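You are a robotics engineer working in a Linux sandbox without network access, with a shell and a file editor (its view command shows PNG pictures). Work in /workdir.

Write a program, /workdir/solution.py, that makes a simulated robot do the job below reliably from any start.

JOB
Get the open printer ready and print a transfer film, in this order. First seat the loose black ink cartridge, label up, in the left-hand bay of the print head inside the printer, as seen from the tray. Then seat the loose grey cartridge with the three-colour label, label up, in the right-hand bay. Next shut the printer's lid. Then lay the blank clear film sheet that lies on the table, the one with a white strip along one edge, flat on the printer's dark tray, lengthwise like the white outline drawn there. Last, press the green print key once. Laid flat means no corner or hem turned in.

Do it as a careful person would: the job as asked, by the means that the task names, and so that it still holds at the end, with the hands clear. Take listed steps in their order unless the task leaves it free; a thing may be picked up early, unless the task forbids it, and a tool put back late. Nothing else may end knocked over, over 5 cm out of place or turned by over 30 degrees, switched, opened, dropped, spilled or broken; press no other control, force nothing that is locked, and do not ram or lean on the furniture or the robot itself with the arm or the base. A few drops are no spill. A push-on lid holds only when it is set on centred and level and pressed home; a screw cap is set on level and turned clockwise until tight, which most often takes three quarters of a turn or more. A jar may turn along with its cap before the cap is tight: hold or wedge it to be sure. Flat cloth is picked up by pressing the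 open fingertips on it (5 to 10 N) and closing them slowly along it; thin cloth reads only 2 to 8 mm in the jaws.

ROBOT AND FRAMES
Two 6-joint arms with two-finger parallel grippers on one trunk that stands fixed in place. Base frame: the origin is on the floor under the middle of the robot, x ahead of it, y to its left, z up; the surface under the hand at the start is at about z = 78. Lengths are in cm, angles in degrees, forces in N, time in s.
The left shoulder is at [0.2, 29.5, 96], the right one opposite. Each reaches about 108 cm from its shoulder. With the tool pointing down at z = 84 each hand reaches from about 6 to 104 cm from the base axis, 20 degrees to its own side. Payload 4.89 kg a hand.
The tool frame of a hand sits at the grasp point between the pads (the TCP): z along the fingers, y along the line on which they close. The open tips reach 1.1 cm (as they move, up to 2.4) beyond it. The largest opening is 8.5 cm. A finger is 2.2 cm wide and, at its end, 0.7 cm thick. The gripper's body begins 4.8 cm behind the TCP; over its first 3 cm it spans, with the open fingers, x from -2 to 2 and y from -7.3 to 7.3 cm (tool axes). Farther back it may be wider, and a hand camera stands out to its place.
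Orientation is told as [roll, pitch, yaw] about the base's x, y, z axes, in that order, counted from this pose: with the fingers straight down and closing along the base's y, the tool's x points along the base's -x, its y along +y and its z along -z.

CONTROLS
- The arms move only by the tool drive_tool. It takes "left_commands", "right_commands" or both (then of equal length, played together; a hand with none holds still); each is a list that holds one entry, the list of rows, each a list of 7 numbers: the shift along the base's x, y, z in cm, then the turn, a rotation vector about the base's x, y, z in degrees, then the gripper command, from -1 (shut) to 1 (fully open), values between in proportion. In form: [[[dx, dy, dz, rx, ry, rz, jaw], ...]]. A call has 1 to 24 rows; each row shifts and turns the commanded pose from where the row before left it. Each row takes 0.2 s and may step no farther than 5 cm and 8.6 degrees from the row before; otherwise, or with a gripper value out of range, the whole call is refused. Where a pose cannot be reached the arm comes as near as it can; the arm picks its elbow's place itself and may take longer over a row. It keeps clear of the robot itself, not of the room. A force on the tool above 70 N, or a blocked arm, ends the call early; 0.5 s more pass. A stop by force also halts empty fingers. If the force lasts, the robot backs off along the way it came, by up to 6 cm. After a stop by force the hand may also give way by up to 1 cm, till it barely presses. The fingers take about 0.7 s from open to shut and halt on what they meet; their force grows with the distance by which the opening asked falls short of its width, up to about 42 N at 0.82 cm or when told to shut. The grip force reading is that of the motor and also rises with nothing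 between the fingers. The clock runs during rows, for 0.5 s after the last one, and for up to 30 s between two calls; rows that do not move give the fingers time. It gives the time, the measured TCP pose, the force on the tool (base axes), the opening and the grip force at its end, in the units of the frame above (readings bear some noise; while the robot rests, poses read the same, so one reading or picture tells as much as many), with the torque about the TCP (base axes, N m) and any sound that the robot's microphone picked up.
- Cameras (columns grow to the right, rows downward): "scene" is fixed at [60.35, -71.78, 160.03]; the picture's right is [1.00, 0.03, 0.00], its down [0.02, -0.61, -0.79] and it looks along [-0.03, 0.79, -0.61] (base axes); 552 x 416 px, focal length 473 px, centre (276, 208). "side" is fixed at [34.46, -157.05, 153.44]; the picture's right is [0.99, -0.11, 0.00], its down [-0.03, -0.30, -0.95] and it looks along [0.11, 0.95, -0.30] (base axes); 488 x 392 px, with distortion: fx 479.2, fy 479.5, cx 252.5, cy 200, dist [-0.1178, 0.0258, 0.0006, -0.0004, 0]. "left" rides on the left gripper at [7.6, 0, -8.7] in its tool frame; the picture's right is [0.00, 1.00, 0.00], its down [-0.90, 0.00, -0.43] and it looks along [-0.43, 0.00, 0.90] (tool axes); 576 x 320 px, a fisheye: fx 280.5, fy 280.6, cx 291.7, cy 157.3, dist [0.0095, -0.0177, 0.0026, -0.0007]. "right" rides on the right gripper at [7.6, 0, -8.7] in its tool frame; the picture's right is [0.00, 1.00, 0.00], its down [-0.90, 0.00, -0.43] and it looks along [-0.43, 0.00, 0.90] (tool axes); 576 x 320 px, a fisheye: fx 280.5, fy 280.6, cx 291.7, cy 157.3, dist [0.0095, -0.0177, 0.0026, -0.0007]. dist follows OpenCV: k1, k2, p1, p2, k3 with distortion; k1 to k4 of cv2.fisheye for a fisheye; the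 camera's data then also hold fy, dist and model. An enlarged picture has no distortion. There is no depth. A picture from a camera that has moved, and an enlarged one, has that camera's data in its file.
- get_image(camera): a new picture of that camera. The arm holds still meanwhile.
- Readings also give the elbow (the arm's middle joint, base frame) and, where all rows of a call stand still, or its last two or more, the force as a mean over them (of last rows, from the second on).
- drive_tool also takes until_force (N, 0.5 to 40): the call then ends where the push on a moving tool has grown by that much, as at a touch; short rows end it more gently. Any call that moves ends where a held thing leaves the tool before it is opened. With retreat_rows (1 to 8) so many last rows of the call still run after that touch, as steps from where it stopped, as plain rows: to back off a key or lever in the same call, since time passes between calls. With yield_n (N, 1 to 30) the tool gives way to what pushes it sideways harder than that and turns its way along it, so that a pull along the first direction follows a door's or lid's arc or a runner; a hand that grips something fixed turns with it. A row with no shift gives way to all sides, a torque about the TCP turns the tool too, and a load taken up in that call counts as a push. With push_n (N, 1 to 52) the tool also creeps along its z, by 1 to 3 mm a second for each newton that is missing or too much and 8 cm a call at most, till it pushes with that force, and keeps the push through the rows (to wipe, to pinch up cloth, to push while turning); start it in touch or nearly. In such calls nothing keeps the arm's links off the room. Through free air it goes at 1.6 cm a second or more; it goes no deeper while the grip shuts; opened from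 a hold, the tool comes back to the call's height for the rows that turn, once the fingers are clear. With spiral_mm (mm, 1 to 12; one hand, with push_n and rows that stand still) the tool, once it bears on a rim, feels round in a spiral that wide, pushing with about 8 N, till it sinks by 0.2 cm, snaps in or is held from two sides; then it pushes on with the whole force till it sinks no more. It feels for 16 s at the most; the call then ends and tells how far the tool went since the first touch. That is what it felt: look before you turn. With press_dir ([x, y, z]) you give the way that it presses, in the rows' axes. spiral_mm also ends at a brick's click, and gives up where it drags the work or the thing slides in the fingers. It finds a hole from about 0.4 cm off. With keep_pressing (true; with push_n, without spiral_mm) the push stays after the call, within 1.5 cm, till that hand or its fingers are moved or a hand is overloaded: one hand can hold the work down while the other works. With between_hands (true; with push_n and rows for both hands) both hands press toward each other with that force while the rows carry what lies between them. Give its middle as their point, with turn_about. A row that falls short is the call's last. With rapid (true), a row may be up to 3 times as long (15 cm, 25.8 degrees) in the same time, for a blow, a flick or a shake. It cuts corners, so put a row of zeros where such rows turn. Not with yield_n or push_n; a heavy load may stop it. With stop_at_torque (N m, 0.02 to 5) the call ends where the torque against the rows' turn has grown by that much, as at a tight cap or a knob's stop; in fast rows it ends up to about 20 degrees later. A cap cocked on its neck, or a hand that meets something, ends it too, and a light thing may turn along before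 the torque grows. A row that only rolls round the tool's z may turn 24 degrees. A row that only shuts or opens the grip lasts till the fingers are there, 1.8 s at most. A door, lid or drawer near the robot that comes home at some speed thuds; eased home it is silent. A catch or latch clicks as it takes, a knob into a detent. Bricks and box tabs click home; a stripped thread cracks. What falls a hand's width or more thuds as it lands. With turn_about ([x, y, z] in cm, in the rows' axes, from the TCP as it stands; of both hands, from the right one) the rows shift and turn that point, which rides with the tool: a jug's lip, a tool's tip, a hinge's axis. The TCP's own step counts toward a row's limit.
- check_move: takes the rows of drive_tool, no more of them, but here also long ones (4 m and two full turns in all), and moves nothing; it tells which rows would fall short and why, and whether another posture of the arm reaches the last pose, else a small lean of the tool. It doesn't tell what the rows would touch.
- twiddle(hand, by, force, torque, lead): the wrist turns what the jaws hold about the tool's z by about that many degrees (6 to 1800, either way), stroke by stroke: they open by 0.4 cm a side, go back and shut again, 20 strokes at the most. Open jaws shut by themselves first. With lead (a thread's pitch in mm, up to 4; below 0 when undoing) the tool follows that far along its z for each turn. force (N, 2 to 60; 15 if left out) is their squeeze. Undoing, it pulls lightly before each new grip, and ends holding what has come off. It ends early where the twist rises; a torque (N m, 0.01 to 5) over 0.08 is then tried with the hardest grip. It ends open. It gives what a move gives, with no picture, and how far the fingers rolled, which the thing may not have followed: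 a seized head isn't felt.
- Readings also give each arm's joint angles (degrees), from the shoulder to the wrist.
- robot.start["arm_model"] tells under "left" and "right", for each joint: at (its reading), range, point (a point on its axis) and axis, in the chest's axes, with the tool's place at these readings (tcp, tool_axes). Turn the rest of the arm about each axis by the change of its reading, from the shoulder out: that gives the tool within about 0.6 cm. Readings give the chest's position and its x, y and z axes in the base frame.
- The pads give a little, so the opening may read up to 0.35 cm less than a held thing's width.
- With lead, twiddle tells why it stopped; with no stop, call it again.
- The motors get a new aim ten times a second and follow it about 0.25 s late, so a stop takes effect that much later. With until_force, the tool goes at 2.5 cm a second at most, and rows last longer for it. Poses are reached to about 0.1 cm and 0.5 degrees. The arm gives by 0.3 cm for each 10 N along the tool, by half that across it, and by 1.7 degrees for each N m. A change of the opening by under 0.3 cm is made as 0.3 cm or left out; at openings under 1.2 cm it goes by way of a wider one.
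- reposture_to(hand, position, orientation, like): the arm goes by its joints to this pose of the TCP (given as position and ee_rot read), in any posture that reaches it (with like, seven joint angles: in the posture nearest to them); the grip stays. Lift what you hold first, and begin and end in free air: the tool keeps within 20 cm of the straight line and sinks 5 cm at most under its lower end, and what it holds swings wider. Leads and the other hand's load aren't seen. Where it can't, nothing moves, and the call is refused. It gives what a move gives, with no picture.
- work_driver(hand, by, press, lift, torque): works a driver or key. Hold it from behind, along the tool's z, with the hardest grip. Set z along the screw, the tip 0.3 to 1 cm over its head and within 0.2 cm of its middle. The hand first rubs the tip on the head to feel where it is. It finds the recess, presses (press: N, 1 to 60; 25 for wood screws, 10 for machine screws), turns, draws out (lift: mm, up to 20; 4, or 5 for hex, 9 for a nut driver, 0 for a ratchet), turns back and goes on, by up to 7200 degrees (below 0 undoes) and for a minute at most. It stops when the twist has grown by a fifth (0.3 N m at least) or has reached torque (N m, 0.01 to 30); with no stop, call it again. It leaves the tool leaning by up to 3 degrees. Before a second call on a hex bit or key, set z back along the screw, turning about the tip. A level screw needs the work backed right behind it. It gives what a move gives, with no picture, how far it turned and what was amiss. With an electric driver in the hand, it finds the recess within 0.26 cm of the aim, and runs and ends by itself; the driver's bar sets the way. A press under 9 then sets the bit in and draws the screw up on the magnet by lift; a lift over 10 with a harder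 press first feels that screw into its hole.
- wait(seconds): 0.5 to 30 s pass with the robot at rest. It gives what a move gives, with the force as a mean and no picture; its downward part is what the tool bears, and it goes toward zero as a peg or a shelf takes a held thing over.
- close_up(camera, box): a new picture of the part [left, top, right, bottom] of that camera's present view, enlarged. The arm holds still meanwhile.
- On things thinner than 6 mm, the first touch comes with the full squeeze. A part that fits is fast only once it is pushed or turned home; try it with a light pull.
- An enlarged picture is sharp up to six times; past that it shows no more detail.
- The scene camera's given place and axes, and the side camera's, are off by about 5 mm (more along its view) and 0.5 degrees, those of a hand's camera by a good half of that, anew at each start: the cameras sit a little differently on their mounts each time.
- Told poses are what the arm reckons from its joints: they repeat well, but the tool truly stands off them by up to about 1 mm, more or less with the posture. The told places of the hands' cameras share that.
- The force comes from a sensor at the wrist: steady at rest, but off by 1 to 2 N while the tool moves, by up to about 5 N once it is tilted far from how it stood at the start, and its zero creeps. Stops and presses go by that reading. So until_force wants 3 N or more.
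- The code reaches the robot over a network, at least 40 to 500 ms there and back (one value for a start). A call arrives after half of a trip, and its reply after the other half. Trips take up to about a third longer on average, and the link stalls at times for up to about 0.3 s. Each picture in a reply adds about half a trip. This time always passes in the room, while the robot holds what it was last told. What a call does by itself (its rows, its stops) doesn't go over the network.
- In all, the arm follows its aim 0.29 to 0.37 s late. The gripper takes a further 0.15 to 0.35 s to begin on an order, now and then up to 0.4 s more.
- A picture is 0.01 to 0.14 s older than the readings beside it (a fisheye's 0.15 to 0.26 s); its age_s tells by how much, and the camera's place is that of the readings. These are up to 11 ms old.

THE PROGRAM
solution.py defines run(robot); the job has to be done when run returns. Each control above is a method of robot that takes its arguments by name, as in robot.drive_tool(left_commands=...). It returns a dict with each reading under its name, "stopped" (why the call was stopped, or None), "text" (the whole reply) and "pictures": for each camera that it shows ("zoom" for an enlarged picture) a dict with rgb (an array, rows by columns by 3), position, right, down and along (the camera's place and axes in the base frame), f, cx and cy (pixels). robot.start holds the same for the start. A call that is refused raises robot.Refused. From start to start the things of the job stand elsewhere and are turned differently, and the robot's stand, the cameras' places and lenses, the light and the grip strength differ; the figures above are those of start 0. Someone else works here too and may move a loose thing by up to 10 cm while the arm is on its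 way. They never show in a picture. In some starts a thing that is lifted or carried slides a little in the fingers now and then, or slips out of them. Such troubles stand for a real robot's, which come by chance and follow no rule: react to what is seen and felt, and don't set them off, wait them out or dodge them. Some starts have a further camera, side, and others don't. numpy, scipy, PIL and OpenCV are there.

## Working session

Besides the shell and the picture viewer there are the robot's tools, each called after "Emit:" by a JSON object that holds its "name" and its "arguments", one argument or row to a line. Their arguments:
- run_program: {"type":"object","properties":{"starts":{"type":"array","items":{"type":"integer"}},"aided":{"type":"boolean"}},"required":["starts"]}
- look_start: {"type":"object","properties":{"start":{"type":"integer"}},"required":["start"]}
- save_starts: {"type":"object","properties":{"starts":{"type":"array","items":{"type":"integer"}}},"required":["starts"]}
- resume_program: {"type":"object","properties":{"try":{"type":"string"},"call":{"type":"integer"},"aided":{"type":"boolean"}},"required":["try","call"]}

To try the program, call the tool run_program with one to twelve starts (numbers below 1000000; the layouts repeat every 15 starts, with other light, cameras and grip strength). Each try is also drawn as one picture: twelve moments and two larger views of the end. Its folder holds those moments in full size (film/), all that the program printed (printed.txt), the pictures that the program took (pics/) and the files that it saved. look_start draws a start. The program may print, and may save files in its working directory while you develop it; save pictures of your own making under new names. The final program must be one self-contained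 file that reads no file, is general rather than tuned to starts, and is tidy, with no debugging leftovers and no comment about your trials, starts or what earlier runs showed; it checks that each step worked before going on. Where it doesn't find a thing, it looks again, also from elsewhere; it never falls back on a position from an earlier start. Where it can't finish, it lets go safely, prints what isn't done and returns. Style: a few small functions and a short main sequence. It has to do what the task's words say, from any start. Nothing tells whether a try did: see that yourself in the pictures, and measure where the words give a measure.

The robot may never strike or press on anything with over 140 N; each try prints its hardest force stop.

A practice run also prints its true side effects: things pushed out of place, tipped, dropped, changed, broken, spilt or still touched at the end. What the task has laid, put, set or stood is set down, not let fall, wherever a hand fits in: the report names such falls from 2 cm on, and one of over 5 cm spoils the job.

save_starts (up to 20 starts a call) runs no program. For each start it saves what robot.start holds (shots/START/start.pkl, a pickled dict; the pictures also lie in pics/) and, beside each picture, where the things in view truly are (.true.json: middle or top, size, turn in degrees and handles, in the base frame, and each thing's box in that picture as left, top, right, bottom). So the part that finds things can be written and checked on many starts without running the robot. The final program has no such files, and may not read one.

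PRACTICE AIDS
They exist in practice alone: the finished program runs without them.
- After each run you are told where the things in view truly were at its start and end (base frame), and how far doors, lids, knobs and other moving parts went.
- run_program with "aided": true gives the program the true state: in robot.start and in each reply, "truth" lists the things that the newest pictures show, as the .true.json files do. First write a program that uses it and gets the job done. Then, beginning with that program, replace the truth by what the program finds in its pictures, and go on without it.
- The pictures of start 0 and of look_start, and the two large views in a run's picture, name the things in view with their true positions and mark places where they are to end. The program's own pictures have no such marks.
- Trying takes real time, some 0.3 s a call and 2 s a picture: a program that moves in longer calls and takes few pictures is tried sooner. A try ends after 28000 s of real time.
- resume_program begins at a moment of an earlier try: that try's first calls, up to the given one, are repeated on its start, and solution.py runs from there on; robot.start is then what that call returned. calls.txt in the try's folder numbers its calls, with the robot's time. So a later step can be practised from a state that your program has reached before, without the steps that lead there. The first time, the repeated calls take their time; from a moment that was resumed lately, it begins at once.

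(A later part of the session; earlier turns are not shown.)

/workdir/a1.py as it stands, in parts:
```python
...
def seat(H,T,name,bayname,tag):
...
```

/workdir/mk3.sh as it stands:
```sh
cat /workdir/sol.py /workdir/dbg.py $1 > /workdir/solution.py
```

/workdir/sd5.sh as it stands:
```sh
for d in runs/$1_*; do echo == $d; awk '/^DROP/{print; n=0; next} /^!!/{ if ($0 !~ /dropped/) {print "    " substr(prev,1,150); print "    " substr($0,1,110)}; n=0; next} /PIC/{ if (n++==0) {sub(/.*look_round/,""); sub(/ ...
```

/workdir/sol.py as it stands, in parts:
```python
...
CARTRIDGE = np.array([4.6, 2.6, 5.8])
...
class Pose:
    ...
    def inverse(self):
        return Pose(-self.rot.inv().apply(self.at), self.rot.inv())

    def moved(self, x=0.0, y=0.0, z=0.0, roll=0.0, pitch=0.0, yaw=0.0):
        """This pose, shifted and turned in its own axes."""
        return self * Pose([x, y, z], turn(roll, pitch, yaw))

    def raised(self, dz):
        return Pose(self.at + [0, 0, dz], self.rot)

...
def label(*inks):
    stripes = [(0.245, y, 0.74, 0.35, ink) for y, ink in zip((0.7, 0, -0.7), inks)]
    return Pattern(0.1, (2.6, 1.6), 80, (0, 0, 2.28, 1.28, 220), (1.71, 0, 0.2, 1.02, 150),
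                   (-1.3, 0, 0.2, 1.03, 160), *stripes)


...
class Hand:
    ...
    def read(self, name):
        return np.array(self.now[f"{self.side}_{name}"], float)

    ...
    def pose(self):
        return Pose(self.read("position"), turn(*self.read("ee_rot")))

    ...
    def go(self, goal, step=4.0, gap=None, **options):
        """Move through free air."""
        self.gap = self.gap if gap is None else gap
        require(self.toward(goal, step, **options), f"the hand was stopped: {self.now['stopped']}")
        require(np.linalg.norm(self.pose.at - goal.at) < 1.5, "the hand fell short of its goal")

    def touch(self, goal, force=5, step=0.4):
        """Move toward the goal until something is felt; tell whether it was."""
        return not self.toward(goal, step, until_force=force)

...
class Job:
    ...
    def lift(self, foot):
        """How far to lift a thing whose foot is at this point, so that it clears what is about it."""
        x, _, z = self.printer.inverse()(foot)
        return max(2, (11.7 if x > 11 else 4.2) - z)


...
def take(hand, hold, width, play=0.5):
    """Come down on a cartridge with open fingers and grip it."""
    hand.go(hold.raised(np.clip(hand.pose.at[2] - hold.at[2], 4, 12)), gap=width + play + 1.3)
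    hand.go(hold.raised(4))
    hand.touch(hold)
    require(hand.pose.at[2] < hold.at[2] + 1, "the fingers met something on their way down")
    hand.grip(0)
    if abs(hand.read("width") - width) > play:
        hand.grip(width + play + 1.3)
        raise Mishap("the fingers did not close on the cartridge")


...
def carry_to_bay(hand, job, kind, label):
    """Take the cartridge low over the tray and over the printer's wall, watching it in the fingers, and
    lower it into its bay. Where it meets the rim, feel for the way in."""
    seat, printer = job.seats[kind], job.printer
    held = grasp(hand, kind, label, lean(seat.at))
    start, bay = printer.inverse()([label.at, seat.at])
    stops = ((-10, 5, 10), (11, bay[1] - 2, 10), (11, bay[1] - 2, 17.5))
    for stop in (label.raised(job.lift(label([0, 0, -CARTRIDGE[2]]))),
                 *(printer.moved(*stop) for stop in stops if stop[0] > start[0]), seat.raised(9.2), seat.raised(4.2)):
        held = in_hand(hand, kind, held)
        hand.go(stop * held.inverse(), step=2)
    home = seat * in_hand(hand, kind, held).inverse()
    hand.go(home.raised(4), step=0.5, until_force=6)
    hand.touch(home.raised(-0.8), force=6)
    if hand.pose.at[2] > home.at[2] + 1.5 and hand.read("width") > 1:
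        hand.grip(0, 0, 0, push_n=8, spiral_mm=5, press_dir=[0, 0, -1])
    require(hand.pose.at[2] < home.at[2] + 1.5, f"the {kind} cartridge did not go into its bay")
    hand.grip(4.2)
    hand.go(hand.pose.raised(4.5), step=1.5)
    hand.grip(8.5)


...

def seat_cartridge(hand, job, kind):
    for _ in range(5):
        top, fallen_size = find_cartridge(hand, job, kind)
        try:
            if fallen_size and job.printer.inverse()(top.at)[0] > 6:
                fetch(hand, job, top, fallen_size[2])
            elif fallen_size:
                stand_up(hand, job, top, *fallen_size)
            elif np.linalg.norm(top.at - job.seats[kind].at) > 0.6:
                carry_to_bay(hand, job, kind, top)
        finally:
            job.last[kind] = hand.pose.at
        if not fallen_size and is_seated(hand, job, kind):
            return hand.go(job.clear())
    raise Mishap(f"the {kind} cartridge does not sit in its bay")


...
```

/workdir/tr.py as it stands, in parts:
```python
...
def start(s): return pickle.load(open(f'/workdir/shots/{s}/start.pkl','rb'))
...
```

Emit:
{"name": "run_program", "arguments": {
  "starts": [6,7,8,9,10,11],
  "aided": true
}}

```text
start 6: the program ran to its end; ended at 1096 s after 440 calls; force stops 1, the hardest at 70 N; side effects: mister tipped; mister was pushed out of place; picture: runs/025_start6/film.png
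truly, at the start (base frame, cm): black ink cartridge middle [33.1, 25.5, 80.9], turned 137.0 degrees; black cartridge bay top [84.8, 18.0, 84.0], turned -90.0 degrees; colour ink cartridge middle [25.5, 25.1, 80.9], turned 134.0 degrees; colour cartridge bay top [84.8, 11.0, 84.0], turned -90.0 degrees; printer lid middle [96.0, 4.0, 101.8], turned to 105.0 degrees (shut 0.0, open 105.0); blank film middle [30.0, 4.0, 78.0], its own corners [[40.5, -10.9, 78.0], [19.5, -10.9, 78.0], [19.5, 18.8, 78.0], [40.5, 18.8, 78.0]], 100% lying open; printer tray top [63.5, 4.0, 81.5], turned -90.0 degrees; print key middle [57.0, -13.3, 83.1], slid to -0.0 (shut 0.0, open 0.2); plant spray bottle trigger middle [71.4, 32.0, 96.0], turned to -0.0 degrees (shut 0.0, open 20.0)
truly, at the end (base frame, cm): black ink cartridge middle [61.4, 29.1, 80.3], turned 66.0 degrees; black cartridge bay top [84.8, 18.0, 84.0], turned -90.0 degrees; colour ink cartridge middle [25.5, 25.1, 80.9], turned 134.0 degrees; colour cartridge bay top [84.8, 11.0, 84.0], turned -90.0 degrees; printer lid middle [96.0, 4.0, 101.8], turned to 105.0 degrees (shut 0.0, open 105.0); blank film middle [30.0, 4.0, 78.0], its own corners [[40.5, -10.9, 78.0], [19.5, -10.9, 78.0], [19.5, 18.8, 78.0], [40.5, 18.8, 78.0]], 100% lying open; printer tray top [63.5, 4.0, 81.5], turned -90.0 degrees; print key middle [57.0, -13.3, 83.1], slid to -0.0 (shut 0.0, open 0.2); printer tray middle [63.5, 4.0, 81.1], slid to 0.01 (shut 0.0, open 34.8); plant spray bottle trigger middle [60.6, 24.7, 81.6], turned to -0.0 degrees (shut 0.0, open 20.0); power key middle [50.0, -13.3, 83.1], slid to -0.0 (shut 0.0, open 0.2); clean key middle [64.0, -13.3, 83.1], slid to -0.0 (shut 0.0, open 0.2); plant spray bottle middle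 [67.1, 28.2, 81.3], turned -37.0 degrees; print head middle [86.8, 14.5, 84.7], slid to 0.0 (shut 0.0, open 21.0); round brush middle [72.7, 41.7, 88.6], turned -55.0 degrees; flat brush middle [73.0, 45.8, 89.0], turned -159.0 degrees
truly, parts that move: printer lid turns from 0 (shut) to 105 (open) degrees: 105 at the start, 105 to 105 on the way, 105 at the end; print key slides from 0 (shut) to 2 (open) mm: -0 at the start, -0 to -0 on the way, -0 at the end; plant spray bottle trigger turns from 0 (shut) to 20 (open) degrees: -0 at the start, -0 to -0 on the way, -0 at the end; printer tray slides from 0 (shut) to 348 (open) mm: 0 at the start, 0 to 0.4 on the way, 0.1 at the end; clean key slides from 0 (shut) to 2 (open) mm: -0 at the start, -0 to -0 on the way, -0 at the end; power key slides from 0 (shut) to 2 (open) mm: -0 at the start, -0 to -0 on the way, -0 at the end; print head slides from 0 (shut) to 210 (open) mm: 0 at the start, 0 to 0 on the way, 0 at the end; dryer switch turns from -11 (shut) to 11 (open) degrees: -11 at the start, -11 to -11 on the way, -11 at the end

start 7: the program ran to its end; ended at 1595 s after 626 calls; force stops 0; side effects: none; picture: runs/025_start7/film.png
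truly, at the start (base frame, cm): black ink cartridge middle [38.4, 34.8, 80.9], turned 7.0 degrees; black cartridge bay top [84.8, 18.0, 84.0], turned -90.0 degrees; colour ink cartridge middle [30.4, 24.2, 80.9], turned -58.0 degrees; colour cartridge bay top [84.8, 11.0, 84.0], turned -90.0 degrees; printer lid middle [96.0, 4.0, 101.8], turned to 105.0 degrees (shut 0.0, open 105.0); blank film middle [30.0, 4.0, 78.0], its own corners [[40.5, -10.8, 78.0], [19.5, -10.8, 78.0], [19.5, 18.8, 78.0], [40.5, 18.8, 78.0]], 100% lying open; printer tray top [63.5, 4.0, 81.5], turned -90.0 degrees; print key middle [57.0, -13.2, 83.1], slid to -0.0 (shut 0.0, open 0.2); plant spray bottle trigger middle [71.4, 32.0, 96.0], turned to -0.0 degrees (shut 0.0, open 20.0); power key middle [50.0, -13.2, 83.1], slid to -0.0 (shut 0.0, open 0.2)
truly, at the end (base frame, cm): black ink cartridge middle [84.7, 18.0, 86.9], turned -90.0 degrees; black cartridge bay top [84.8, 18.0, 84.0], turned -90.0 degrees; colour ink cartridge middle [84.7, 11.0, 86.9], turned -90.0 degrees; colour cartridge bay top [84.8, 11.0, 84.0], turned -90.0 degrees; printer lid middle [96.0, 4.0, 101.8], turned to 105.0 degrees (shut 0.0, open 105.0); blank film middle [30.0, 4.0, 78.0], its own corners [[40.5, -10.8, 78.0], [19.5, -10.8, 78.0], [19.5, 18.8, 78.0], [40.5, 18.8, 78.0]], 100% lying open; printer tray top [63.6, 4.0, 81.5], turned -90.0 degrees; print key middle [57.0, -13.2, 83.1], slid to -0.0 (shut 0.0, open 0.2); printer tray middle [63.6, 4.0, 81.1], slid to 0.13 (shut 0.0, open 34.8); plant spray bottle trigger middle [71.4, 32.0, 96.0], turned to -0.0 degrees (shut 0.0, open 20.0); power key middle [50.0, -13.2, 83.1], slid to -0.0 (shut 0.0, open 0.2); clean key middle [64.0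, -13.2, 83.1], slid to -0.0 (shut 0.0, open 0.2); plant spray bottle middle [74.5, 32.0, 89.2], turned 0.0 degrees; print head middle [86.8, 14.5, 84.7], slid to 0.0 (shut 0.0, open 21.0); round brush middle [74.3, 40.8, 88.9], turned -17.0 degrees; flat brush middle [73.0, 45.8, 89.0], turned -158.0 degrees
truly, parts that move: printer lid turns from 0 (shut) to 105 (open) degrees: 105 at the start, 105 to 105 on the way, 105 at the end; print key slides from 0 (shut) to 2 (open) mm: -0 at the start, -0 to -0 on the way, -0 at the end; plant spray bottle trigger turns from 0 (shut) to 20 (open) degrees: -0 at the start, -0 to -0 on the way, -0 at the end; power key slides from 0 (shut) to 2 (open) mm: -0 at the start, -0 to -0 on the way, -0 at the end; printer tray slides from 0 (shut) to 348 (open) mm: 0 at the start, 0 to 1.3 on the way, 1.3 at the end; clean key slides from 0 (shut) to 2 (open) mm: -0 at the start, -0 to -0 on the way, -0 at the end; print head slides from 0 (shut) to 210 (open) mm: 0 at the start, 0 to 0 on the way, 0 at the end; dryer switch turns from -11 (shut) to 11 (open) degrees: -11 at the start, -11 to -11 on the way, -11 at the end

start 8: the program ran to its end; ended at 864 s after 406 calls; force stops 0; side effects: none; picture: runs/025_start8/film.png
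truly, at the start (base frame, cm): black ink cartridge middle [41.5, 28.3, 80.9], turned -84.0 degrees; black cartridge bay top [84.8, 13.0, 84.0], turned -90.0 degrees; colour ink cartridge middle [34.5, 36.3, 80.9], turned -95.0 degrees; colour cartridge bay top [84.8, 6.0, 84.0], turned -90.0 degrees; printer lid middle [96.0, -1.0, 101.8], turned to 105.0 degrees (shut 0.0, open 105.0); blank film middle [30.0, -1.0, 78.0], its own corners [[40.5, -15.8, 78.0], [19.5, -15.8, 78.0], [19.5, 13.8, 78.0], [40.5, 13.8, 78.0]], 100% lying open; printer tray top [63.5, -1.0, 81.5], turned -90.0 degrees; print key middle [57.0, -18.2, 83.1], slid to -0.0 (shut 0.0, open 0.2); plant spray bottle trigger middle [71.4, 27.0, 96.0], turned to -0.0 degrees (shut 0.0, open 20.0); lamp arm middle [90.3, 38.7, 122.6], turned to 0.0 degrees (shut 0.0, open 80.0); round brush middle [74.3, 35.8, 88.9], turned -17.0 degrees; flat brush middle [73.0, 40.8, 89.0], turned -158.0 degrees
truly, at the end (base frame, cm): black ink cartridge middle [84.7, 12.9, 86.9], turned -90.0 degrees; black cartridge bay top [84.8, 13.0, 84.0], turned -90.0 degrees; colour ink cartridge middle [84.7, 6.0, 86.9], turned -90.0 degrees; colour cartridge bay top [84.8, 6.0, 84.0], turned -90.0 degrees; printer lid middle [96.0, -1.0, 101.8], turned to 105.0 degrees (shut 0.0, open 105.0); blank film middle [30.0, -1.0, 78.0], its own corners [[40.5, -15.8, 78.0], [19.5, -15.8, 78.0], [19.5, 13.8, 78.0], [40.5, 13.8, 78.0]], 100% lying open; printer tray top [63.5, -1.0, 81.5], turned -90.0 degrees; print key middle [57.0, -18.2, 83.1], slid to -0.0 (shut 0.0, open 0.2); printer tray middle [63.5, -1.0, 81.1], slid to 0.02 (shut 0.0, open 34.8); plant spray bottle trigger middle [71.4, 27.0, 96.0], turned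 to -0.0 degrees (shut 0.0, open 20.0); power key middle [50.0, -18.2, 83.1], slid to -0.0 (shut 0.0, open 0.2); clean key middle [64.0, -18.2, 83.1], slid to -0.0 (shut 0.0, open 0.2); plant spray bottle middle [74.5, 27.0, 89.2], turned 0.0 degrees; print head middle [86.8, 9.5, 84.7], slid to 0.02 (shut 0.0, open 21.0); flat brush middle [73.0, 40.8, 89.0], turned -158.0 degrees; dryer switch middle [60.5, -35.5, 83.6], turned to -11.0 degrees (shut -11.0, open 11.0)
truly, parts that move: printer lid turns from 0 (shut) to 105 (open) degrees: 105 at the start, 105 to 105 on the way, 105 at the end; print key slides from 0 (shut) to 2 (open) mm: -0 at the start, -0 to -0 on the way, -0 at the end; plant spray bottle trigger turns from 0 (shut) to 20 (open) degrees: -0 at the start, -0 to -0 on the way, -0 at the end; lamp arm turns from 0 (shut) to 80 (open) degrees: 0 at the start, 0 to 0 on the way, 0 at the end; printer tray slides from 0 (shut) to 348 (open) mm: 0 at the start, 0 to 0.2 on the way, 0.2 at the end; clean key slides from 0 (shut) to 2 (open) mm: -0 at the start, -0 to -0 on the way, -0 at the end; power key slides from 0 (shut) to 2 (open) mm: -0 at the start, -0 to -0 on the way, -0 at the end; print head slides from 0 (shut) to 210 (open) mm: 0 at the start, 0 to 0.2 on the way, 0.2 at the end

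start 9: the program ran to its end; ended at 2094 s after 852 calls; force stops 0; side effects: none; picture: runs/025_start9/film.png
truly, at the start (base frame, cm): black ink cartridge middle [38.9, 30.7, 80.9], turned 93.0 degrees; black cartridge bay top [84.8, 13.0, 84.0], turned -90.0 degrees; colour ink cartridge middle [36.9, 22.9, 80.9], turned -158.0 degrees; colour cartridge bay top [84.8, 6.0, 84.0], turned -90.0 degrees; printer lid middle [96.0, -1.0, 101.8], turned to 105.0 degrees (shut 0.0, open 105.0); blank film middle [30.0, -1.0, 78.0], its own corners [[40.5, -15.8, 78.0], [19.5, -15.8, 78.0], [19.5, 13.8, 78.0], [40.5, 13.8, 78.0]], 100% lying open; printer tray top [63.5, -1.0, 81.5], turned -90.0 degrees; print key middle [57.0, -18.2, 83.1], slid to -0.0 (shut 0.0, open 0.2)
truly, at the end (base frame, cm): black ink cartridge middle [84.8, 13.0, 86.9], turned -90.0 degrees; black cartridge bay top [84.8, 13.0, 84.0], turned -90.0 degrees; colour ink cartridge middle [84.7, 6.0, 86.9], turned -90.0 degrees; colour cartridge bay top [84.8, 6.0, 84.0], turned -90.0 degrees; printer lid middle [96.0, -1.0, 101.8], turned to 105.0 degrees (shut 0.0, open 105.0); blank film middle [30.0, -1.0, 78.0], its own corners [[40.5, -15.8, 78.0], [19.5, -15.8, 78.0], [19.5, 13.8, 78.0], [40.5, 13.8, 78.0]], 100% lying open; printer tray top [63.6, -1.0, 81.5], turned -90.0 degrees; print key middle [57.0, -18.2, 83.1], slid to -0.0 (shut 0.0, open 0.2); printer tray middle [63.6, -1.0, 81.1], slid to 0.12 (shut 0.0, open 34.8); plant spray bottle trigger middle [71.4, 27.0, 96.0], turned to -0.0 degrees (shut 0.0, open 20.0); power key middle [50.0, -18.2, 83.1], slid to -0.0 (shut 0.0, open 0.2); clean key middle [64.0, -18.2, 83.1], slid to -0.0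 (shut 0.0, open 0.2); plant spray bottle middle [74.5, 27.0, 89.2], turned 0.0 degrees; print head middle [86.8, 9.5, 84.7], slid to 0.03 (shut 0.0, open 21.0); round brush middle [74.3, 35.8, 88.9], turned -17.0 degrees; flat brush middle [73.0, 40.8, 89.0], turned -158.0 degrees
truly, parts that move: printer lid turns from 0 (shut) to 105 (open) degrees: 105 at the start, 105 to 105 on the way, 105 at the end; print key slides from 0 (shut) to 2 (open) mm: -0 at the start, -0 to -0 on the way, -0 at the end; plant spray bottle trigger turns from 0 (shut) to 20 (open) degrees: -0 at the start, -0 to -0 on the way, -0 at the end; printer tray slides from 0 (shut) to 348 (open) mm: 0 at the start, 0 to 1.2 on the way, 1.2 at the end; clean key slides from 0 (shut) to 2 (open) mm: -0 at the start, -0 to -0 on the way, -0 at the end; power key slides from 0 (shut) to 2 (open) mm: -0 at the start, -0 to -0 on the way, -0 at the end; print head slides from 0 (shut) to 210 (open) mm: 0 at the start, 0 to 0.3 on the way, 0.3 at the end; dryer switch turns from -11 (shut) to 11 (open) degrees: -11 at the start, -11 to -11 on the way, -11 at the end

start 10: the program ran to its end; ended at 2325 s after 913 calls; force stops 0; side effects: none; picture: runs/025_start10/film.png
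truly, at the start (base frame, cm): black ink cartridge middle [45.7, 34.9, 80.9], turned 90.0 degrees; black cartridge bay top [89.8, 18.0, 84.0], turned -90.0 degrees; colour ink cartridge middle [42.7, 47.6, 80.9], turned -16.0 degrees; colour cartridge bay top [89.8, 11.0, 84.0], turned -90.0 degrees; printer lid middle [101.0, 4.0, 101.8], turned to 105.0 degrees (shut 0.0, open 105.0); blank film middle [35.0, 4.0, 78.0], its own corners [[45.5, -10.9, 78.0], [24.5, -10.9, 78.0], [24.5, 18.8, 78.0], [45.5, 18.8, 78.0]], 100% lying open; printer tray top [68.5, 4.0, 81.5], turned -90.0 degrees; print key middle [62.0, -13.3, 83.1], slid to -0.0 (shut 0.0, open 0.2); power key middle [55.0, -13.3, 83.1], slid to -0.0 (shut 0.0, open 0.2); plant spray bottle trigger middle [76.4, 32.0, 96.0], turned to -0.0 degrees (shut 0.0, open 20.0); clean key middle [69.0, -13.3, 83.1], slid to -0.0 (shut 0.0, open 0.2)
truly, at the end (base frame, cm): black ink cartridge middle [89.9, 18.0, 86.9], turned -90.0 degrees; black cartridge bay top [89.8, 18.0, 84.0], turned -90.0 degrees; colour ink cartridge middle [89.9, 11.1, 86.9], turned -90.0 degrees; colour cartridge bay top [89.8, 11.0, 84.0], turned -90.0 degrees; printer lid middle [101.0, 4.0, 101.8], turned to 105.0 degrees (shut 0.0, open 105.0); blank film middle [35.0, 4.0, 78.0], its own corners [[45.5, -10.9, 78.0], [24.5, -10.9, 78.0], [24.5, 18.8, 78.0], [45.5, 18.8, 78.0]], 100% lying open; printer tray top [69.0, 4.0, 81.5], turned -90.0 degrees; print key middle [62.0, -13.3, 83.1], slid to -0.0 (shut 0.0, open 0.2); printer tray middle [69.0, 4.0, 81.1], slid to 0.46 (shut 0.0, open 34.8); plant spray bottle trigger middle [76.4, 32.0, 96.0], turned to -0.0 degrees (shut 0.0, open 20.0); power key middle [55.0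, -13.3, 83.1], slid to -0.0 (shut 0.0, open 0.2); clean key middle [69.0, -13.3, 83.1], slid to -0.0 (shut 0.0, open 0.2); plant spray bottle middle [79.5, 32.0, 89.2], turned 0.0 degrees; print head middle [91.8, 14.5, 84.7], slid to 0.0 (shut 0.0, open 21.0); round brush middle [79.3, 40.8, 88.9], turned -17.0 degrees; flat brush middle [78.0, 45.8, 89.0], turned -158.0 degrees
truly, parts that move: printer lid turns from 0 (shut) to 105 (open) degrees: 105 at the start, 105 to 105 on the way, 105 at the end; print key slides from 0 (shut) to 2 (open) mm: -0 at the start, -0 to -0 on the way, -0 at the end; power key slides from 0 (shut) to 2 (open) mm: -0 at the start, -0 to -0 on the way, -0 at the end; plant spray bottle trigger turns from 0 (shut) to 20 (open) degrees: -0 at the start, -0 to -0 on the way, -0 at the end; clean key slides from 0 (shut) to 2 (open) mm: -0 at the start, -0 to -0 on the way, -0 at the end; printer tray slides from 0 (shut) to 348 (open) mm: 0 at the start, 0 to 4.6 on the way, 4.6 at the end; print head slides from 0 (shut) to 210 (open) mm: 0 at the start, 0 to 0.8 on the way, 0 at the end; dryer switch turns from -11 (shut) to 11 (open) degrees: -11 at the start, -11 to -11 on the way, -11 at the end

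start 11: the program ran to its end; ended at 1590 s after 705 calls; force stops 0; side effects: none; picture: runs/025_start11/film.png
truly, at the start (base frame, cm): black ink cartridge middle [41.1, 34.8, 80.9], turned 141.0 degrees; black cartridge bay top [84.8, 18.0, 84.0], turned -90.0 degrees; colour ink cartridge middle [33.8, 19.3, 80.9], turned -128.0 degrees; colour cartridge bay top [84.8, 11.0, 84.0], turned -90.0 degrees; printer lid middle [96.0, 4.0, 101.8], turned to 105.0 degrees (shut 0.0, open 105.0); blank film middle [30.0, 3.9, 78.0], its own corners [[40.5, -10.9, 78.0], [19.5, -10.9, 78.0], [19.5, 18.8, 78.0], [40.5, 18.8, 78.0]], 100% lying open; printer tray top [63.5, 4.0, 81.5], turned -90.0 degrees; print key middle [57.0, -13.3, 83.1], slid to -0.0 (shut 0.0, open 0.2)
truly, at the end (base frame, cm): black ink cartridge middle [84.8, 17.9, 86.9], turned -90.0 degrees; black cartridge bay top [84.8, 18.0, 84.0], turned -90.0 degrees; colour ink cartridge middle [84.7, 11.0, 86.9], turned -90.0 degrees; colour cartridge bay top [84.8, 11.0, 84.0], turned -90.0 degrees; printer lid middle [96.0, 4.0, 101.8], turned to 105.0 degrees (shut 0.0, open 105.0); blank film middle [30.0, 3.9, 78.0], its own corners [[40.5, -10.9, 78.0], [19.5, -10.9, 78.0], [19.5, 18.8, 78.0], [40.5, 18.8, 78.0]], 100% lying open; printer tray top [63.6, 4.0, 81.5], turned -90.0 degrees; print key middle [57.0, -13.3, 83.1], slid to -0.0 (shut 0.0, open 0.2); printer tray middle [63.6, 4.0, 81.1], slid to 0.05 (shut 0.0, open 34.8); plant spray bottle trigger middle [71.4, 32.0, 96.0], turned to -0.0 degrees (shut 0.0, open 20.0); power key middle [50.0, -13.3, 83.1], slid to -0.0 (shut 0.0, open 0.2); clean key middle [64.0, -13.3, 83.1], slid to -0.0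 (shut 0.0, open 0.2); plant spray bottle middle [74.5, 32.0, 89.2], turned 0.0 degrees; print head middle [86.8, 14.5, 84.7], slid to 0.03 (shut 0.0, open 21.0); round brush middle [74.3, 40.8, 88.9], turned -17.0 degrees; flat brush middle [73.0, 45.8, 89.0], turned -158.0 degrees
truly, parts that move: printer lid turns from 0 (shut) to 105 (open) degrees: 105 at the start, 105 to 105 on the way, 105 at the end; print key slides from 0 (shut) to 2 (open) mm: -0 at the start, -0 to -0 on the way, -0 at the end; plant spray bottle trigger turns from 0 (shut) to 20 (open) degrees: -0 at the start, -0 to -0 on the way, -0 at the end; printer tray slides from 0 (shut) to 348 (open) mm: 0 at the start, 0 to 0.5 on the way, 0.5 at the end; clean key slides from 0 (shut) to 2 (open) mm: -0 at the start, -0 to -0 on the way, -0 at the end; power key slides from 0 (shut) to 2 (open) mm: -0 at the start, -0 to -0 on the way, -0 at the end; print head slides from 0 (shut) to 210 (open) mm: 0 at the start, 0 to 0.3 on the way, 0.3 at the end; dryer switch turns from -11 (shut) to 11 (open) degrees: -11 at the start, -11 to -11 on the way, -11 at the end
```

```bash
cd /workdir && bash sd5.sh 025 | sed 's/, None//g; s/seat_cartridge//g' | cut -c1-150
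```

```text
== runs/025_start10
        PIC 1 find_printer ('black ', [45.7, 34.9, 80.9], 90.0, 0) ('colour', [42.7, 47.6, 80.9], -16.0, 0) 
DROP black [11.08 12.07 13.06]
       ('black ', [79.4, 10.1, 82.8], 91.0, 90) ('colour', [42.7, 47.6, 80.9], -16.0, 0) 
    /fetch/transfer/set_down/go/toward t 221.9 [62.37, 6.99, 87.05] [0.0, 0.2, 0.1] F [0.3, 0.3, 0.6] w 4.44 j7 20.3 stopped in row 6 (left 
    !! : the hand was stopped: stopped in row 6 (left hand): the held thing left the tool; the comma
       ('black ', [62.1, 7.2, 82.8], -178.0, 90) ('colour', [42.7, 47.6, 80.9], -16.0, 0) 
DROP black [10.95 12.08 13.69]
       ('black ', [80.6, 11.3, 82.8], 16.0, 90) ('colour', [42.7, 47.6, 80.9], -16.0, 0) 
DROP black [14.52 12.79 17.25]
       ('black ', [68.5, 30.6, 79.3], 161.0, 90) ('colour', [42.7, 47.6, 80.9], -16.0, 0) 
    /stand_up/go/toward t 1010.6 [60.42, 8.61, 89.84] [-0.2, 55.1, 89.6] F [0.5, 1.8, 0.5] w 3.49 j7 89.9 stopped in row 4 (left hand): the 
    !! : the hand was stopped: stopped in row 4 (left hand): the held thing left the tool; the comma
       ('black ', [60.5, 7.1, 82.8], 1.0, 90) ('colour', [42.7, 47.6, 80.9], -16.0, 0) 
    /stand_up/take/grip t 1088.9 [60.23, 7.05, 83.84] [0.1, 0.0, -90.2] F [0.1, 0.2, 0.6] w 6.44 j7 -69.4 
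    !! : the fingers did not close on the cartridge
       ('black ', [57.6, -1.1, 82.8], 1.0, 90) ('colour', [42.7, 47.6, 80.9], -16.0, 0) 
    /carry_to_bay/go/toward t 1407.2 [42.56, 47.26, 91.17] [-0.2, -9.3, 74.2] F [0.3, -0.5, -0.5] w 0.0 j7 49.1 stopped in row 4 (left hand)
    !! : the hand was stopped: stopped in row 4 (left hand): the held thing left the tool; the comma
       ('black ', [89.9, 18.0, 86.9], -90.0, 0) ('colour', [42.7, 47.6, 80.9], -16.0, 0) 
    /carry_to_bay/go/toward t 1498.2 [72.39, 8.94, 91.4] [-0.1, -8.8, -0.1] F [-0.3, 0.6, 0.4] w 0.0 j7 16.6 stopped in row 8 (left hand): t
    !! : the hand was stopped: stopped in row 8 (left hand): the held thing left the tool; the comma
       ('black ', [89.9, 18.0, 86.9], -90.0, 0) ('colour', [64.0, 8.9, 84.4], -76.0, 0) 
DROP colour [10.8   4.97 10.38]
       ('black ', [89.9, 18.0, 86.9], -90.0, 0) ('colour', [72.8, 11.3, 83.8], -131.0, 90) 
DROP colour [10.9   5.07 14.37]
       ('black ', [89.9, 18.0, 86.9], -90.0, 0) ('colour', [79.2, 9.0, 84.4], -90.0, 0) 
DROP colour [10.7   5.15 15.99]
       ('black ', [89.9, 18.0, 86.9], -90.0, 0) ('colour', [68.2, 9.1, 83.8], -111.0, 90) 
    /carry_to_bay/go/toward t 2079.9 [74.86, 9.65, 91.5] [-0.1, -10.8, -19.3] F [0.1, 0.2, 1.3] w 0.0 j7 -4.5 stopped in row 13 (left hand):
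    !! : the hand was stopped: stopped in row 13 (left hand): the held thing left the tool; the comm
       ('black ', [89.9, 18.0, 86.9], -90.0, 0) ('colour', [68.6, 5.7, 82.8], -120.0, 90) 
    /go/toward t 2324.7 [60.24, 8.95, 103.47] [-0.4, -0.2, 0.0] F [0.3, 0.7, 0.9] w 8.53 j7 19.1 
    !! The film is printed.
== runs/025_start11
        PIC 1 find_printer ('black ', [41.1, 34.8, 80.9], 141.0, 0) ('colour', [33.8, 19.3, 80.9], -128.0, 0) 
DROP black [11.33 12.12 13.37]
       ('black ', [73.4, 14.1, 84.6], -107.0, 9) ('colour', [33.8, 19.3, 80.9], -128.0, 0) 
DROP black [11.34 12.11 17.1 ]
       ('black ', [74.8, 11.7, 82.8], 90.0, 90) ('colour', [33.8, 19.3, 80.9], -128.0, 0) 
    /stand_up/go/toward t 381.7 [55.35, 8.53, 89.77] [0.4, 55.1, 90.4] F [1.2, 0.8, 0.1] w 3.48 j7 90.5 stopped in row 4 (left hand): the he
    !! : the hand was stopped: stopped in row 4 (left hand): the held thing left the tool; the comma
       ('black ', [55.3, 6.7, 82.8], 90.0, 90) ('colour', [33.8, 19.3, 80.9], -128.0, 0) 
    /carry_to_bay/go/toward t 570.8 [58.29, 10.68, 91.03] [-0.2, 0.8, -150.4] F [-0.1, 0.3, 0.7] w 0.0 j7 -131.9 stopped in row 6 (left hand
    !! : the hand was stopped: stopped in row 6 (left hand): the held thing left the tool; the comma
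       ('black ', [60.8, 7.2, 82.8], -79.0, 90) ('colour', [33.8, 19.3, 80.9], -128.0, 0) 
    /stand_up/transfer/go/toward t 650.0 [58.92, 7.16, 88.13] [0.1, 0.1, -30.4] F [0.2, 0.4, 0.1] w 2.88 j7 -9.2 stopped in row 12 (left han
    !! : the hand was stopped: stopped in row 12 (left hand): the held thing left the tool; the comm
       ('black ', [59.5, 7.1, 82.8], -43.0, 90) ('colour', [33.8, 19.3, 80.9], -128.0, 0) 
DROP black [11.04 12.11 17.22]
       ('black ', [62.6, 12.4, 82.8], -38.0, 90) ('colour', [33.8, 19.3, 80.9], -128.0, 0) 
    /stand_up/transfer/go/toward t 990.2 [55.34, 6.77, 88.19] [0.3, 0.1, -90.0] F [-0.9, 0.4, -0.4] w 3.48 j7 -67.2 stopped in row 12 (left 
    !! : the hand was stopped: stopped in row 12 (left hand): the held thing left the tool; the comm
       ('black ', [56.8, 7.1, 82.8], 98.0, 90) ('colour', [33.8, 19.3, 80.9], -128.0, 0) 
    /carry_to_bay/go/toward t 1174.3 [73.89, 15.88, 91.16] [-0.1, 1.4, 0.1] F [-0.8, 0.0, -0.2] w 0.0 j7 10.4 stopped in row 11 (left hand):
    !! : the hand was stopped: stopped in row 11 (left hand): the held thing left the tool; the comm
       ('black ', [66.9, 14.8, 84.6], -95.0, 11) ('colour', [33.8, 19.3, 80.9], -128.0, 0) 
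DROP colour [11.15  5.19 14.02]
       ('black ', [84.8, 17.9, 86.9], -90.0, 0) ('colour', [75.0, 10.5, 84.4], -92.0, 0) 
DROP colour [11.39  6.51 15.15]
       ('black ', [84.8, 17.9, 86.9], -90.0, 0) ('colour', [74.9, 10.3, 84.4], -93.0, 0) 
DROP colour [11.26  6.49 16.17]
       ('black ', [84.8, 17.9, 86.9], -90.0, 0) ('colour', [74.7, 10.3, 84.4], -93.0, 0) 
    /go/toward t 1589.9 [55.37, 8.85, 103.35] [-0.2, 0.0, -0.1] F [-0.7, 0.4, -0.8] w 8.51 j7 20.7 
    !! The film is printed.
== runs/025_start6
        PIC 1 find_printer ('black ', [33.1, 25.5, 80.9], 137.0, 0) ('colour', [25.5, 25.1, 80.9], 134.0, 0) 
DROP black [ 8.1  11.08  9.68]
       ('black ', [71.2, 11.9, 82.8], 23.0, 90) ('colour', [25.5, 25.1, 80.9], 134.0, 0) 
    /carry_to_bay/go/toward t 375.6 [63.66, 12.52, 91.28] [0.0, 0.1, -103.2] F [-1.0, 0.2, 0.6] w 0.0 j7 -88.0 stopped in row 14 (left hand)
    !! : the hand was stopped: stopped in row 14 (left hand): the held thing left the tool; the comm
       ('black ', [64.0, 13.2, 84.4], 136.0, 0) ('colour', [25.5, 25.1, 80.9], 134.0, 0) 
DROP black [11.06 12.08 12.96]
       ('black ', [72.7, 14.4, 84.6], -98.0, 9) ('colour', [25.5, 25.1, 80.9], 134.0, 0) 
    /carry_to_bay/go/toward t 530.0 [72.68, 14.02, 91.29] [0.2, 0.7, -9.0] F [-0.9, 0.4, -0.1] w 0.0 j7 3.2 stopped in row 3 (left hand): th
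    !! : the hand was stopped: stopped in row 3 (left hand): the held thing left the tool; the comma
       ('black ', [72.7, 14.3, 84.6], -98.0, 8) ('colour', [25.5, 25.1, 80.9], 134.0, 0) 
DROP black [14.94 12.83 17.27]
       ('black ', [65.8, 27.8, 80.3], 72.0, 90) ('colour', [25.5, 25.1, 80.9], 134.0, 0) 
    /stand_up/take/go/toward t 836.8 [66.13, 27.32, 97.8] [4.9, -2.9, -19.5] F [-10.9, -0.9, 63.3] w 4.93 j7 -16.8 
    !! : the hand fell short of its goal
       ('black ', [65.8, 27.8, 80.3], 72.0, 90) ('colour', [25.5, 25.1, 80.9], 134.0, 0) 
    /stand_up/take/go/toward t 897.6 [66.02, 27.75, 97.37] [4.9, -2.5, -19.3] F [-9.0, 1.9, 53.7] w 4.73 j7 -17.0 
    !! : the hand fell short of its goal
       ('black ', [65.8, 27.8, 80.3], 72.0, 90) ('colour', [25.5, 25.1, 80.9], 134.0, 0) 
    /stand_up/take/go/toward t 959.0 [65.84, 27.46, 93.59] [0.3, -0.4, -20.2] F [-4.1, -1.1, 2.9] w 4.52 j7 -19.1 stopped in row 3 (left han
    !! : the hand was stopped: stopped in row 3 (left hand): the force on the tool passed its limit 
       ('black ', [61.4, 29.1, 80.3], 66.0, 90) ('colour', [25.5, 25.1, 80.9], 134.0, 0) 
    /stand_up/take/touch/toward t 1023.1 [61.52, 28.88, 83.89] [0.1, -0.2, -20.1] F [-0.4, 0.8, 1.9] w 4.47 j7 -20.4 stopped in row 10 (left
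    !! : the fingers met something on their way down
       ('black ', [61.4, 29.1, 80.3], 66.0, 90) ('colour', [25.5, 25.1, 80.9], 134.0, 0) 
    /stand_up/take/touch/toward t 1090.5 [61.53, 28.83, 83.84] [-0.1, 0.0, -30.3] F [-0.6, 0.5, 1.4] w 4.47 j7 -30.6 stopped in row 10 (left
    !! : the fingers met something on their way down
    back_off/toward t 1096.1 [55.58, 8.84, 103.53] [0.2, 0.1, 0.2] F [-0.5, 0.8, -0.5] w 8.47 j7 21.1  stops so far: 1, the hardest at 70 N
    !! Not done: seat the black cartridge, seat the colour cartridge
== runs/025_start7
        PIC 1 find_printer ('black ', [38.4, 34.8, 80.9], 7.0, 0) ('colour', [30.4, 24.2, 80.9], -58.0, 0) 
DROP black [ 8.59 11.22  9.74]
       ('black ', [70.4, 11.6, 82.8], 38.0, 90) ('colour', [30.4, 24.2, 80.9], -58.0, 0) 
DROP black [10.9  11.83  9.85]
       ('black ', [66.5, 12.8, 83.8], -62.0, 90) ('colour', [30.4, 24.2, 80.9], -58.0, 0) 
DROP black [13.5  12.57 17.38]
       ('black ', [55.1, 11.5, 82.8], -114.0, 90) ('colour', [30.4, 24.2, 80.9], -58.0, 0) 
DROP colour [9.57 5.13 9.48]
       ('black ', [84.7, 18.0, 86.9], -90.0, 0) ('colour', [72.6, 9.0, 84.4], -90.0, 0) 
DROP colour [11.11  5.12 16.38]
       ('black ', [84.7, 18.0, 86.9], -90.0, 0) ('colour', [72.9, 9.8, 84.4], -86.0, 0) 
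DROP colour [12.4   5.45 16.89]
       ('black ', [84.7, 18.0, 86.9], -90.0, 0) ('colour', [75.9, 4.0, 83.8], -159.0, 90) 
    /go/toward t 1595.2 [55.41, 8.87, 103.5] [0.0, -0.1, 0.0] F [0.5, -0.3, -0.4] w 8.51 j7 20.9 
    !! The film is printed.
== runs/025_start8
        PIC 1 find_printer ('black ', [41.5, 28.3, 80.9], -84.0, 0) ('colour', [34.5, 36.3, 80.9], -95.0, 0) 
DROP black [11.23 11.99  9.81]
       ('black ', [75.5, 8.7, 84.4], -87.0, 0) ('colour', [34.5, 36.3, 80.9], -95.0, 0) 
DROP black [12.14  9.74  9.06]
       ('black ', [74.8, 9.1, 84.4], -82.0, 0) ('colour', [34.5, 36.3, 80.9], -95.0, 0) 
DROP black [11.55 10.07 16.76]
       ('black ', [74.8, 9.1, 84.4], -86.0, 0) ('colour', [34.5, 36.3, 80.9], -95.0, 0) 
DROP colour [9.44 4.99 9.36]
       ('black ', [84.7, 13.0, 86.9], -90.0, 0) ('colour', [73.9, 4.7, 84.4], -96.0, 0) 
DROP colour [11.21  4.99 11.31]
       ('black ', [84.7, 13.0, 86.9], -90.0, 0) ('colour', [74.4, 4.0, 84.4], -93.0, 0) 
DROP colour [11.39  4.89 14.17]
       ('black ', [84.7, 13.0, 86.9], -90.0, 0) ('colour', [64.9, 4.0, 83.8], -79.0, 90) 
    /go/toward t 863.7 [55.32, 4.12, 103.98] [0.2, -0.1, -0.3] F [0.3, -1.3, -0.8] w 8.49 j7 24.9 
    !! The film is printed.
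== runs/025_start9
        PIC 1 find_printer ('black ', [38.9, 30.7, 80.9], 93.0, 0) ('colour', [36.9, 22.9, 80.9], -158.0, 0) 
DROP black [10.35 11.82  9.49]
       ('black ', [73.7, 9.5, 84.6], -89.0, 8) ('colour', [36.9, 22.9, 80.9], -158.0, 0) 
DROP black [11.23 12.02 13.14]
       ('black ', [74.8, 5.6, 82.8], -17.0, 90) ('colour', [36.9, 22.9, 80.9], -158.0, 0) 
    /carry_to_bay/go/toward t 504.6 [55.77, 5.27, 91.26] [-0.1, 0.5, 179.8] F [0.2, 0.5, -0.5] w 0.0 j7 -156.1 stopped in row 3 (left hand):
    !! : the hand was stopped: stopped in row 3 (left hand): the held thing left the tool; the comma
       ('black ', [57.0, 4.9, 84.4], 91.0, 0) ('colour', [36.9, 22.9, 80.9], -158.0, 0) 
DROP black [11.42 12.07 16.76]
       ('black ', [68.5, 10.2, 84.0], -95.0, 89) ('colour', [36.9, 22.9, 80.9], -158.0, 0) 
DROP colour [10.97  4.98  9.69]
       ('black ', [84.8, 13.0, 86.9], -90.0, 0) ('colour', [76.0, -1.2, 82.8], -41.0, 90) 
DROP colour [11.28  5.    9.66]
       ('black ', [84.8, 13.0, 86.9], -90.0, 0) ('colour', [72.8, 9.4, 83.0], -90.0, 86) 
    /stand_up/transfer/go/toward t 1435.1 [57.4, 1.97, 88.59] [0.1, -0.3, -89.9] F [0.2, 0.0, -0.6] w 3.48 j7 -64.0 stopped in row 10 (left 
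    !! : the hand was stopped: stopped in row 10 (left hand): the held thing left the tool; the comm
       ('black ', [84.8, 13.0, 86.9], -90.0, 0) ('colour', [57.2, 1.4, 82.8], 153.0, 90) 
DROP colour [12.21  5.29 17.05]
       ('black ', [84.8, 13.0, 86.9], -90.0, 0) ('colour', [64.9, -1.7, 82.8], -119.0, 90) 
    /carry_to_bay/go/toward t 1875.0 [62.21, 4.8, 91.26] [-0.2, -1.4, -118.9] F [0.2, 0.2, -1.4] w 0.0 j7 -97.4 stopped in row 11 (left hand
    !! : the hand was stopped: stopped in row 11 (left hand): the held thing left the tool; the comm
       ('black ', [84.8, 13.0, 86.9], -90.0, 0) ('colour', [61.9, 1.2, 82.8], 70.0, 90) 
    /go/toward t 2093.8 [55.51, 4.05, 103.8] [-0.2, -0.7, 0.0] F [0.2, 0.0, -0.2] w 8.52 j7 25.1 
    !! The film is printed.
```

```bash
cd /workdir && python3 - <<'E'
s=open('sol.py').read()
old='''    hand.go(hold.raised(np.clip(hand.pose.at[2] - hold.at[2], 4, 12)), gap=width + play + 1.3)
    hand.go(hold.raised(4))
    hand.touch(hold)
'''
new='''    hand.go(hold.raised(max(hand.pose.at[2] - hold.at[2], 4)), gap=width + play + 1.3)
    hand.touch(hold)
'''
assert old in s; s=s.replace(old,new)
old='''    start, bay = printer.inverse()([label.at, seat.at])
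    stops = ((-10, 5, 10), (11, bay[1] - 2, 10), (11, bay[1] - 2, 17.5))
    for stop in (label.raised(job.lift(label([0, 0, -CARTRIDGE[2]]))),
                 *(printer.moved(*stop) for stop in stops if stop[0] > start[0]), seat.raised(9.2), seat.raised(4.2)):
'''
new='''    lifted = label.raised(job.lift(label([0, 0, -CARTRIDGE[2]])))
    way = [printer.moved(x, 5, z) for x, z in ((-10, 10), (11, 10), (11, 17.5)) if x > printer.inverse()(label.at)[0]]
    for stop in (lifted, *way, seat.raised(9.2), seat.raised(4.2)):
'''
assert old in s; s=s.replace(old,new)
open('sol.py','w').write(s)
E
./mk3.sh
```

```text
(no output)
```

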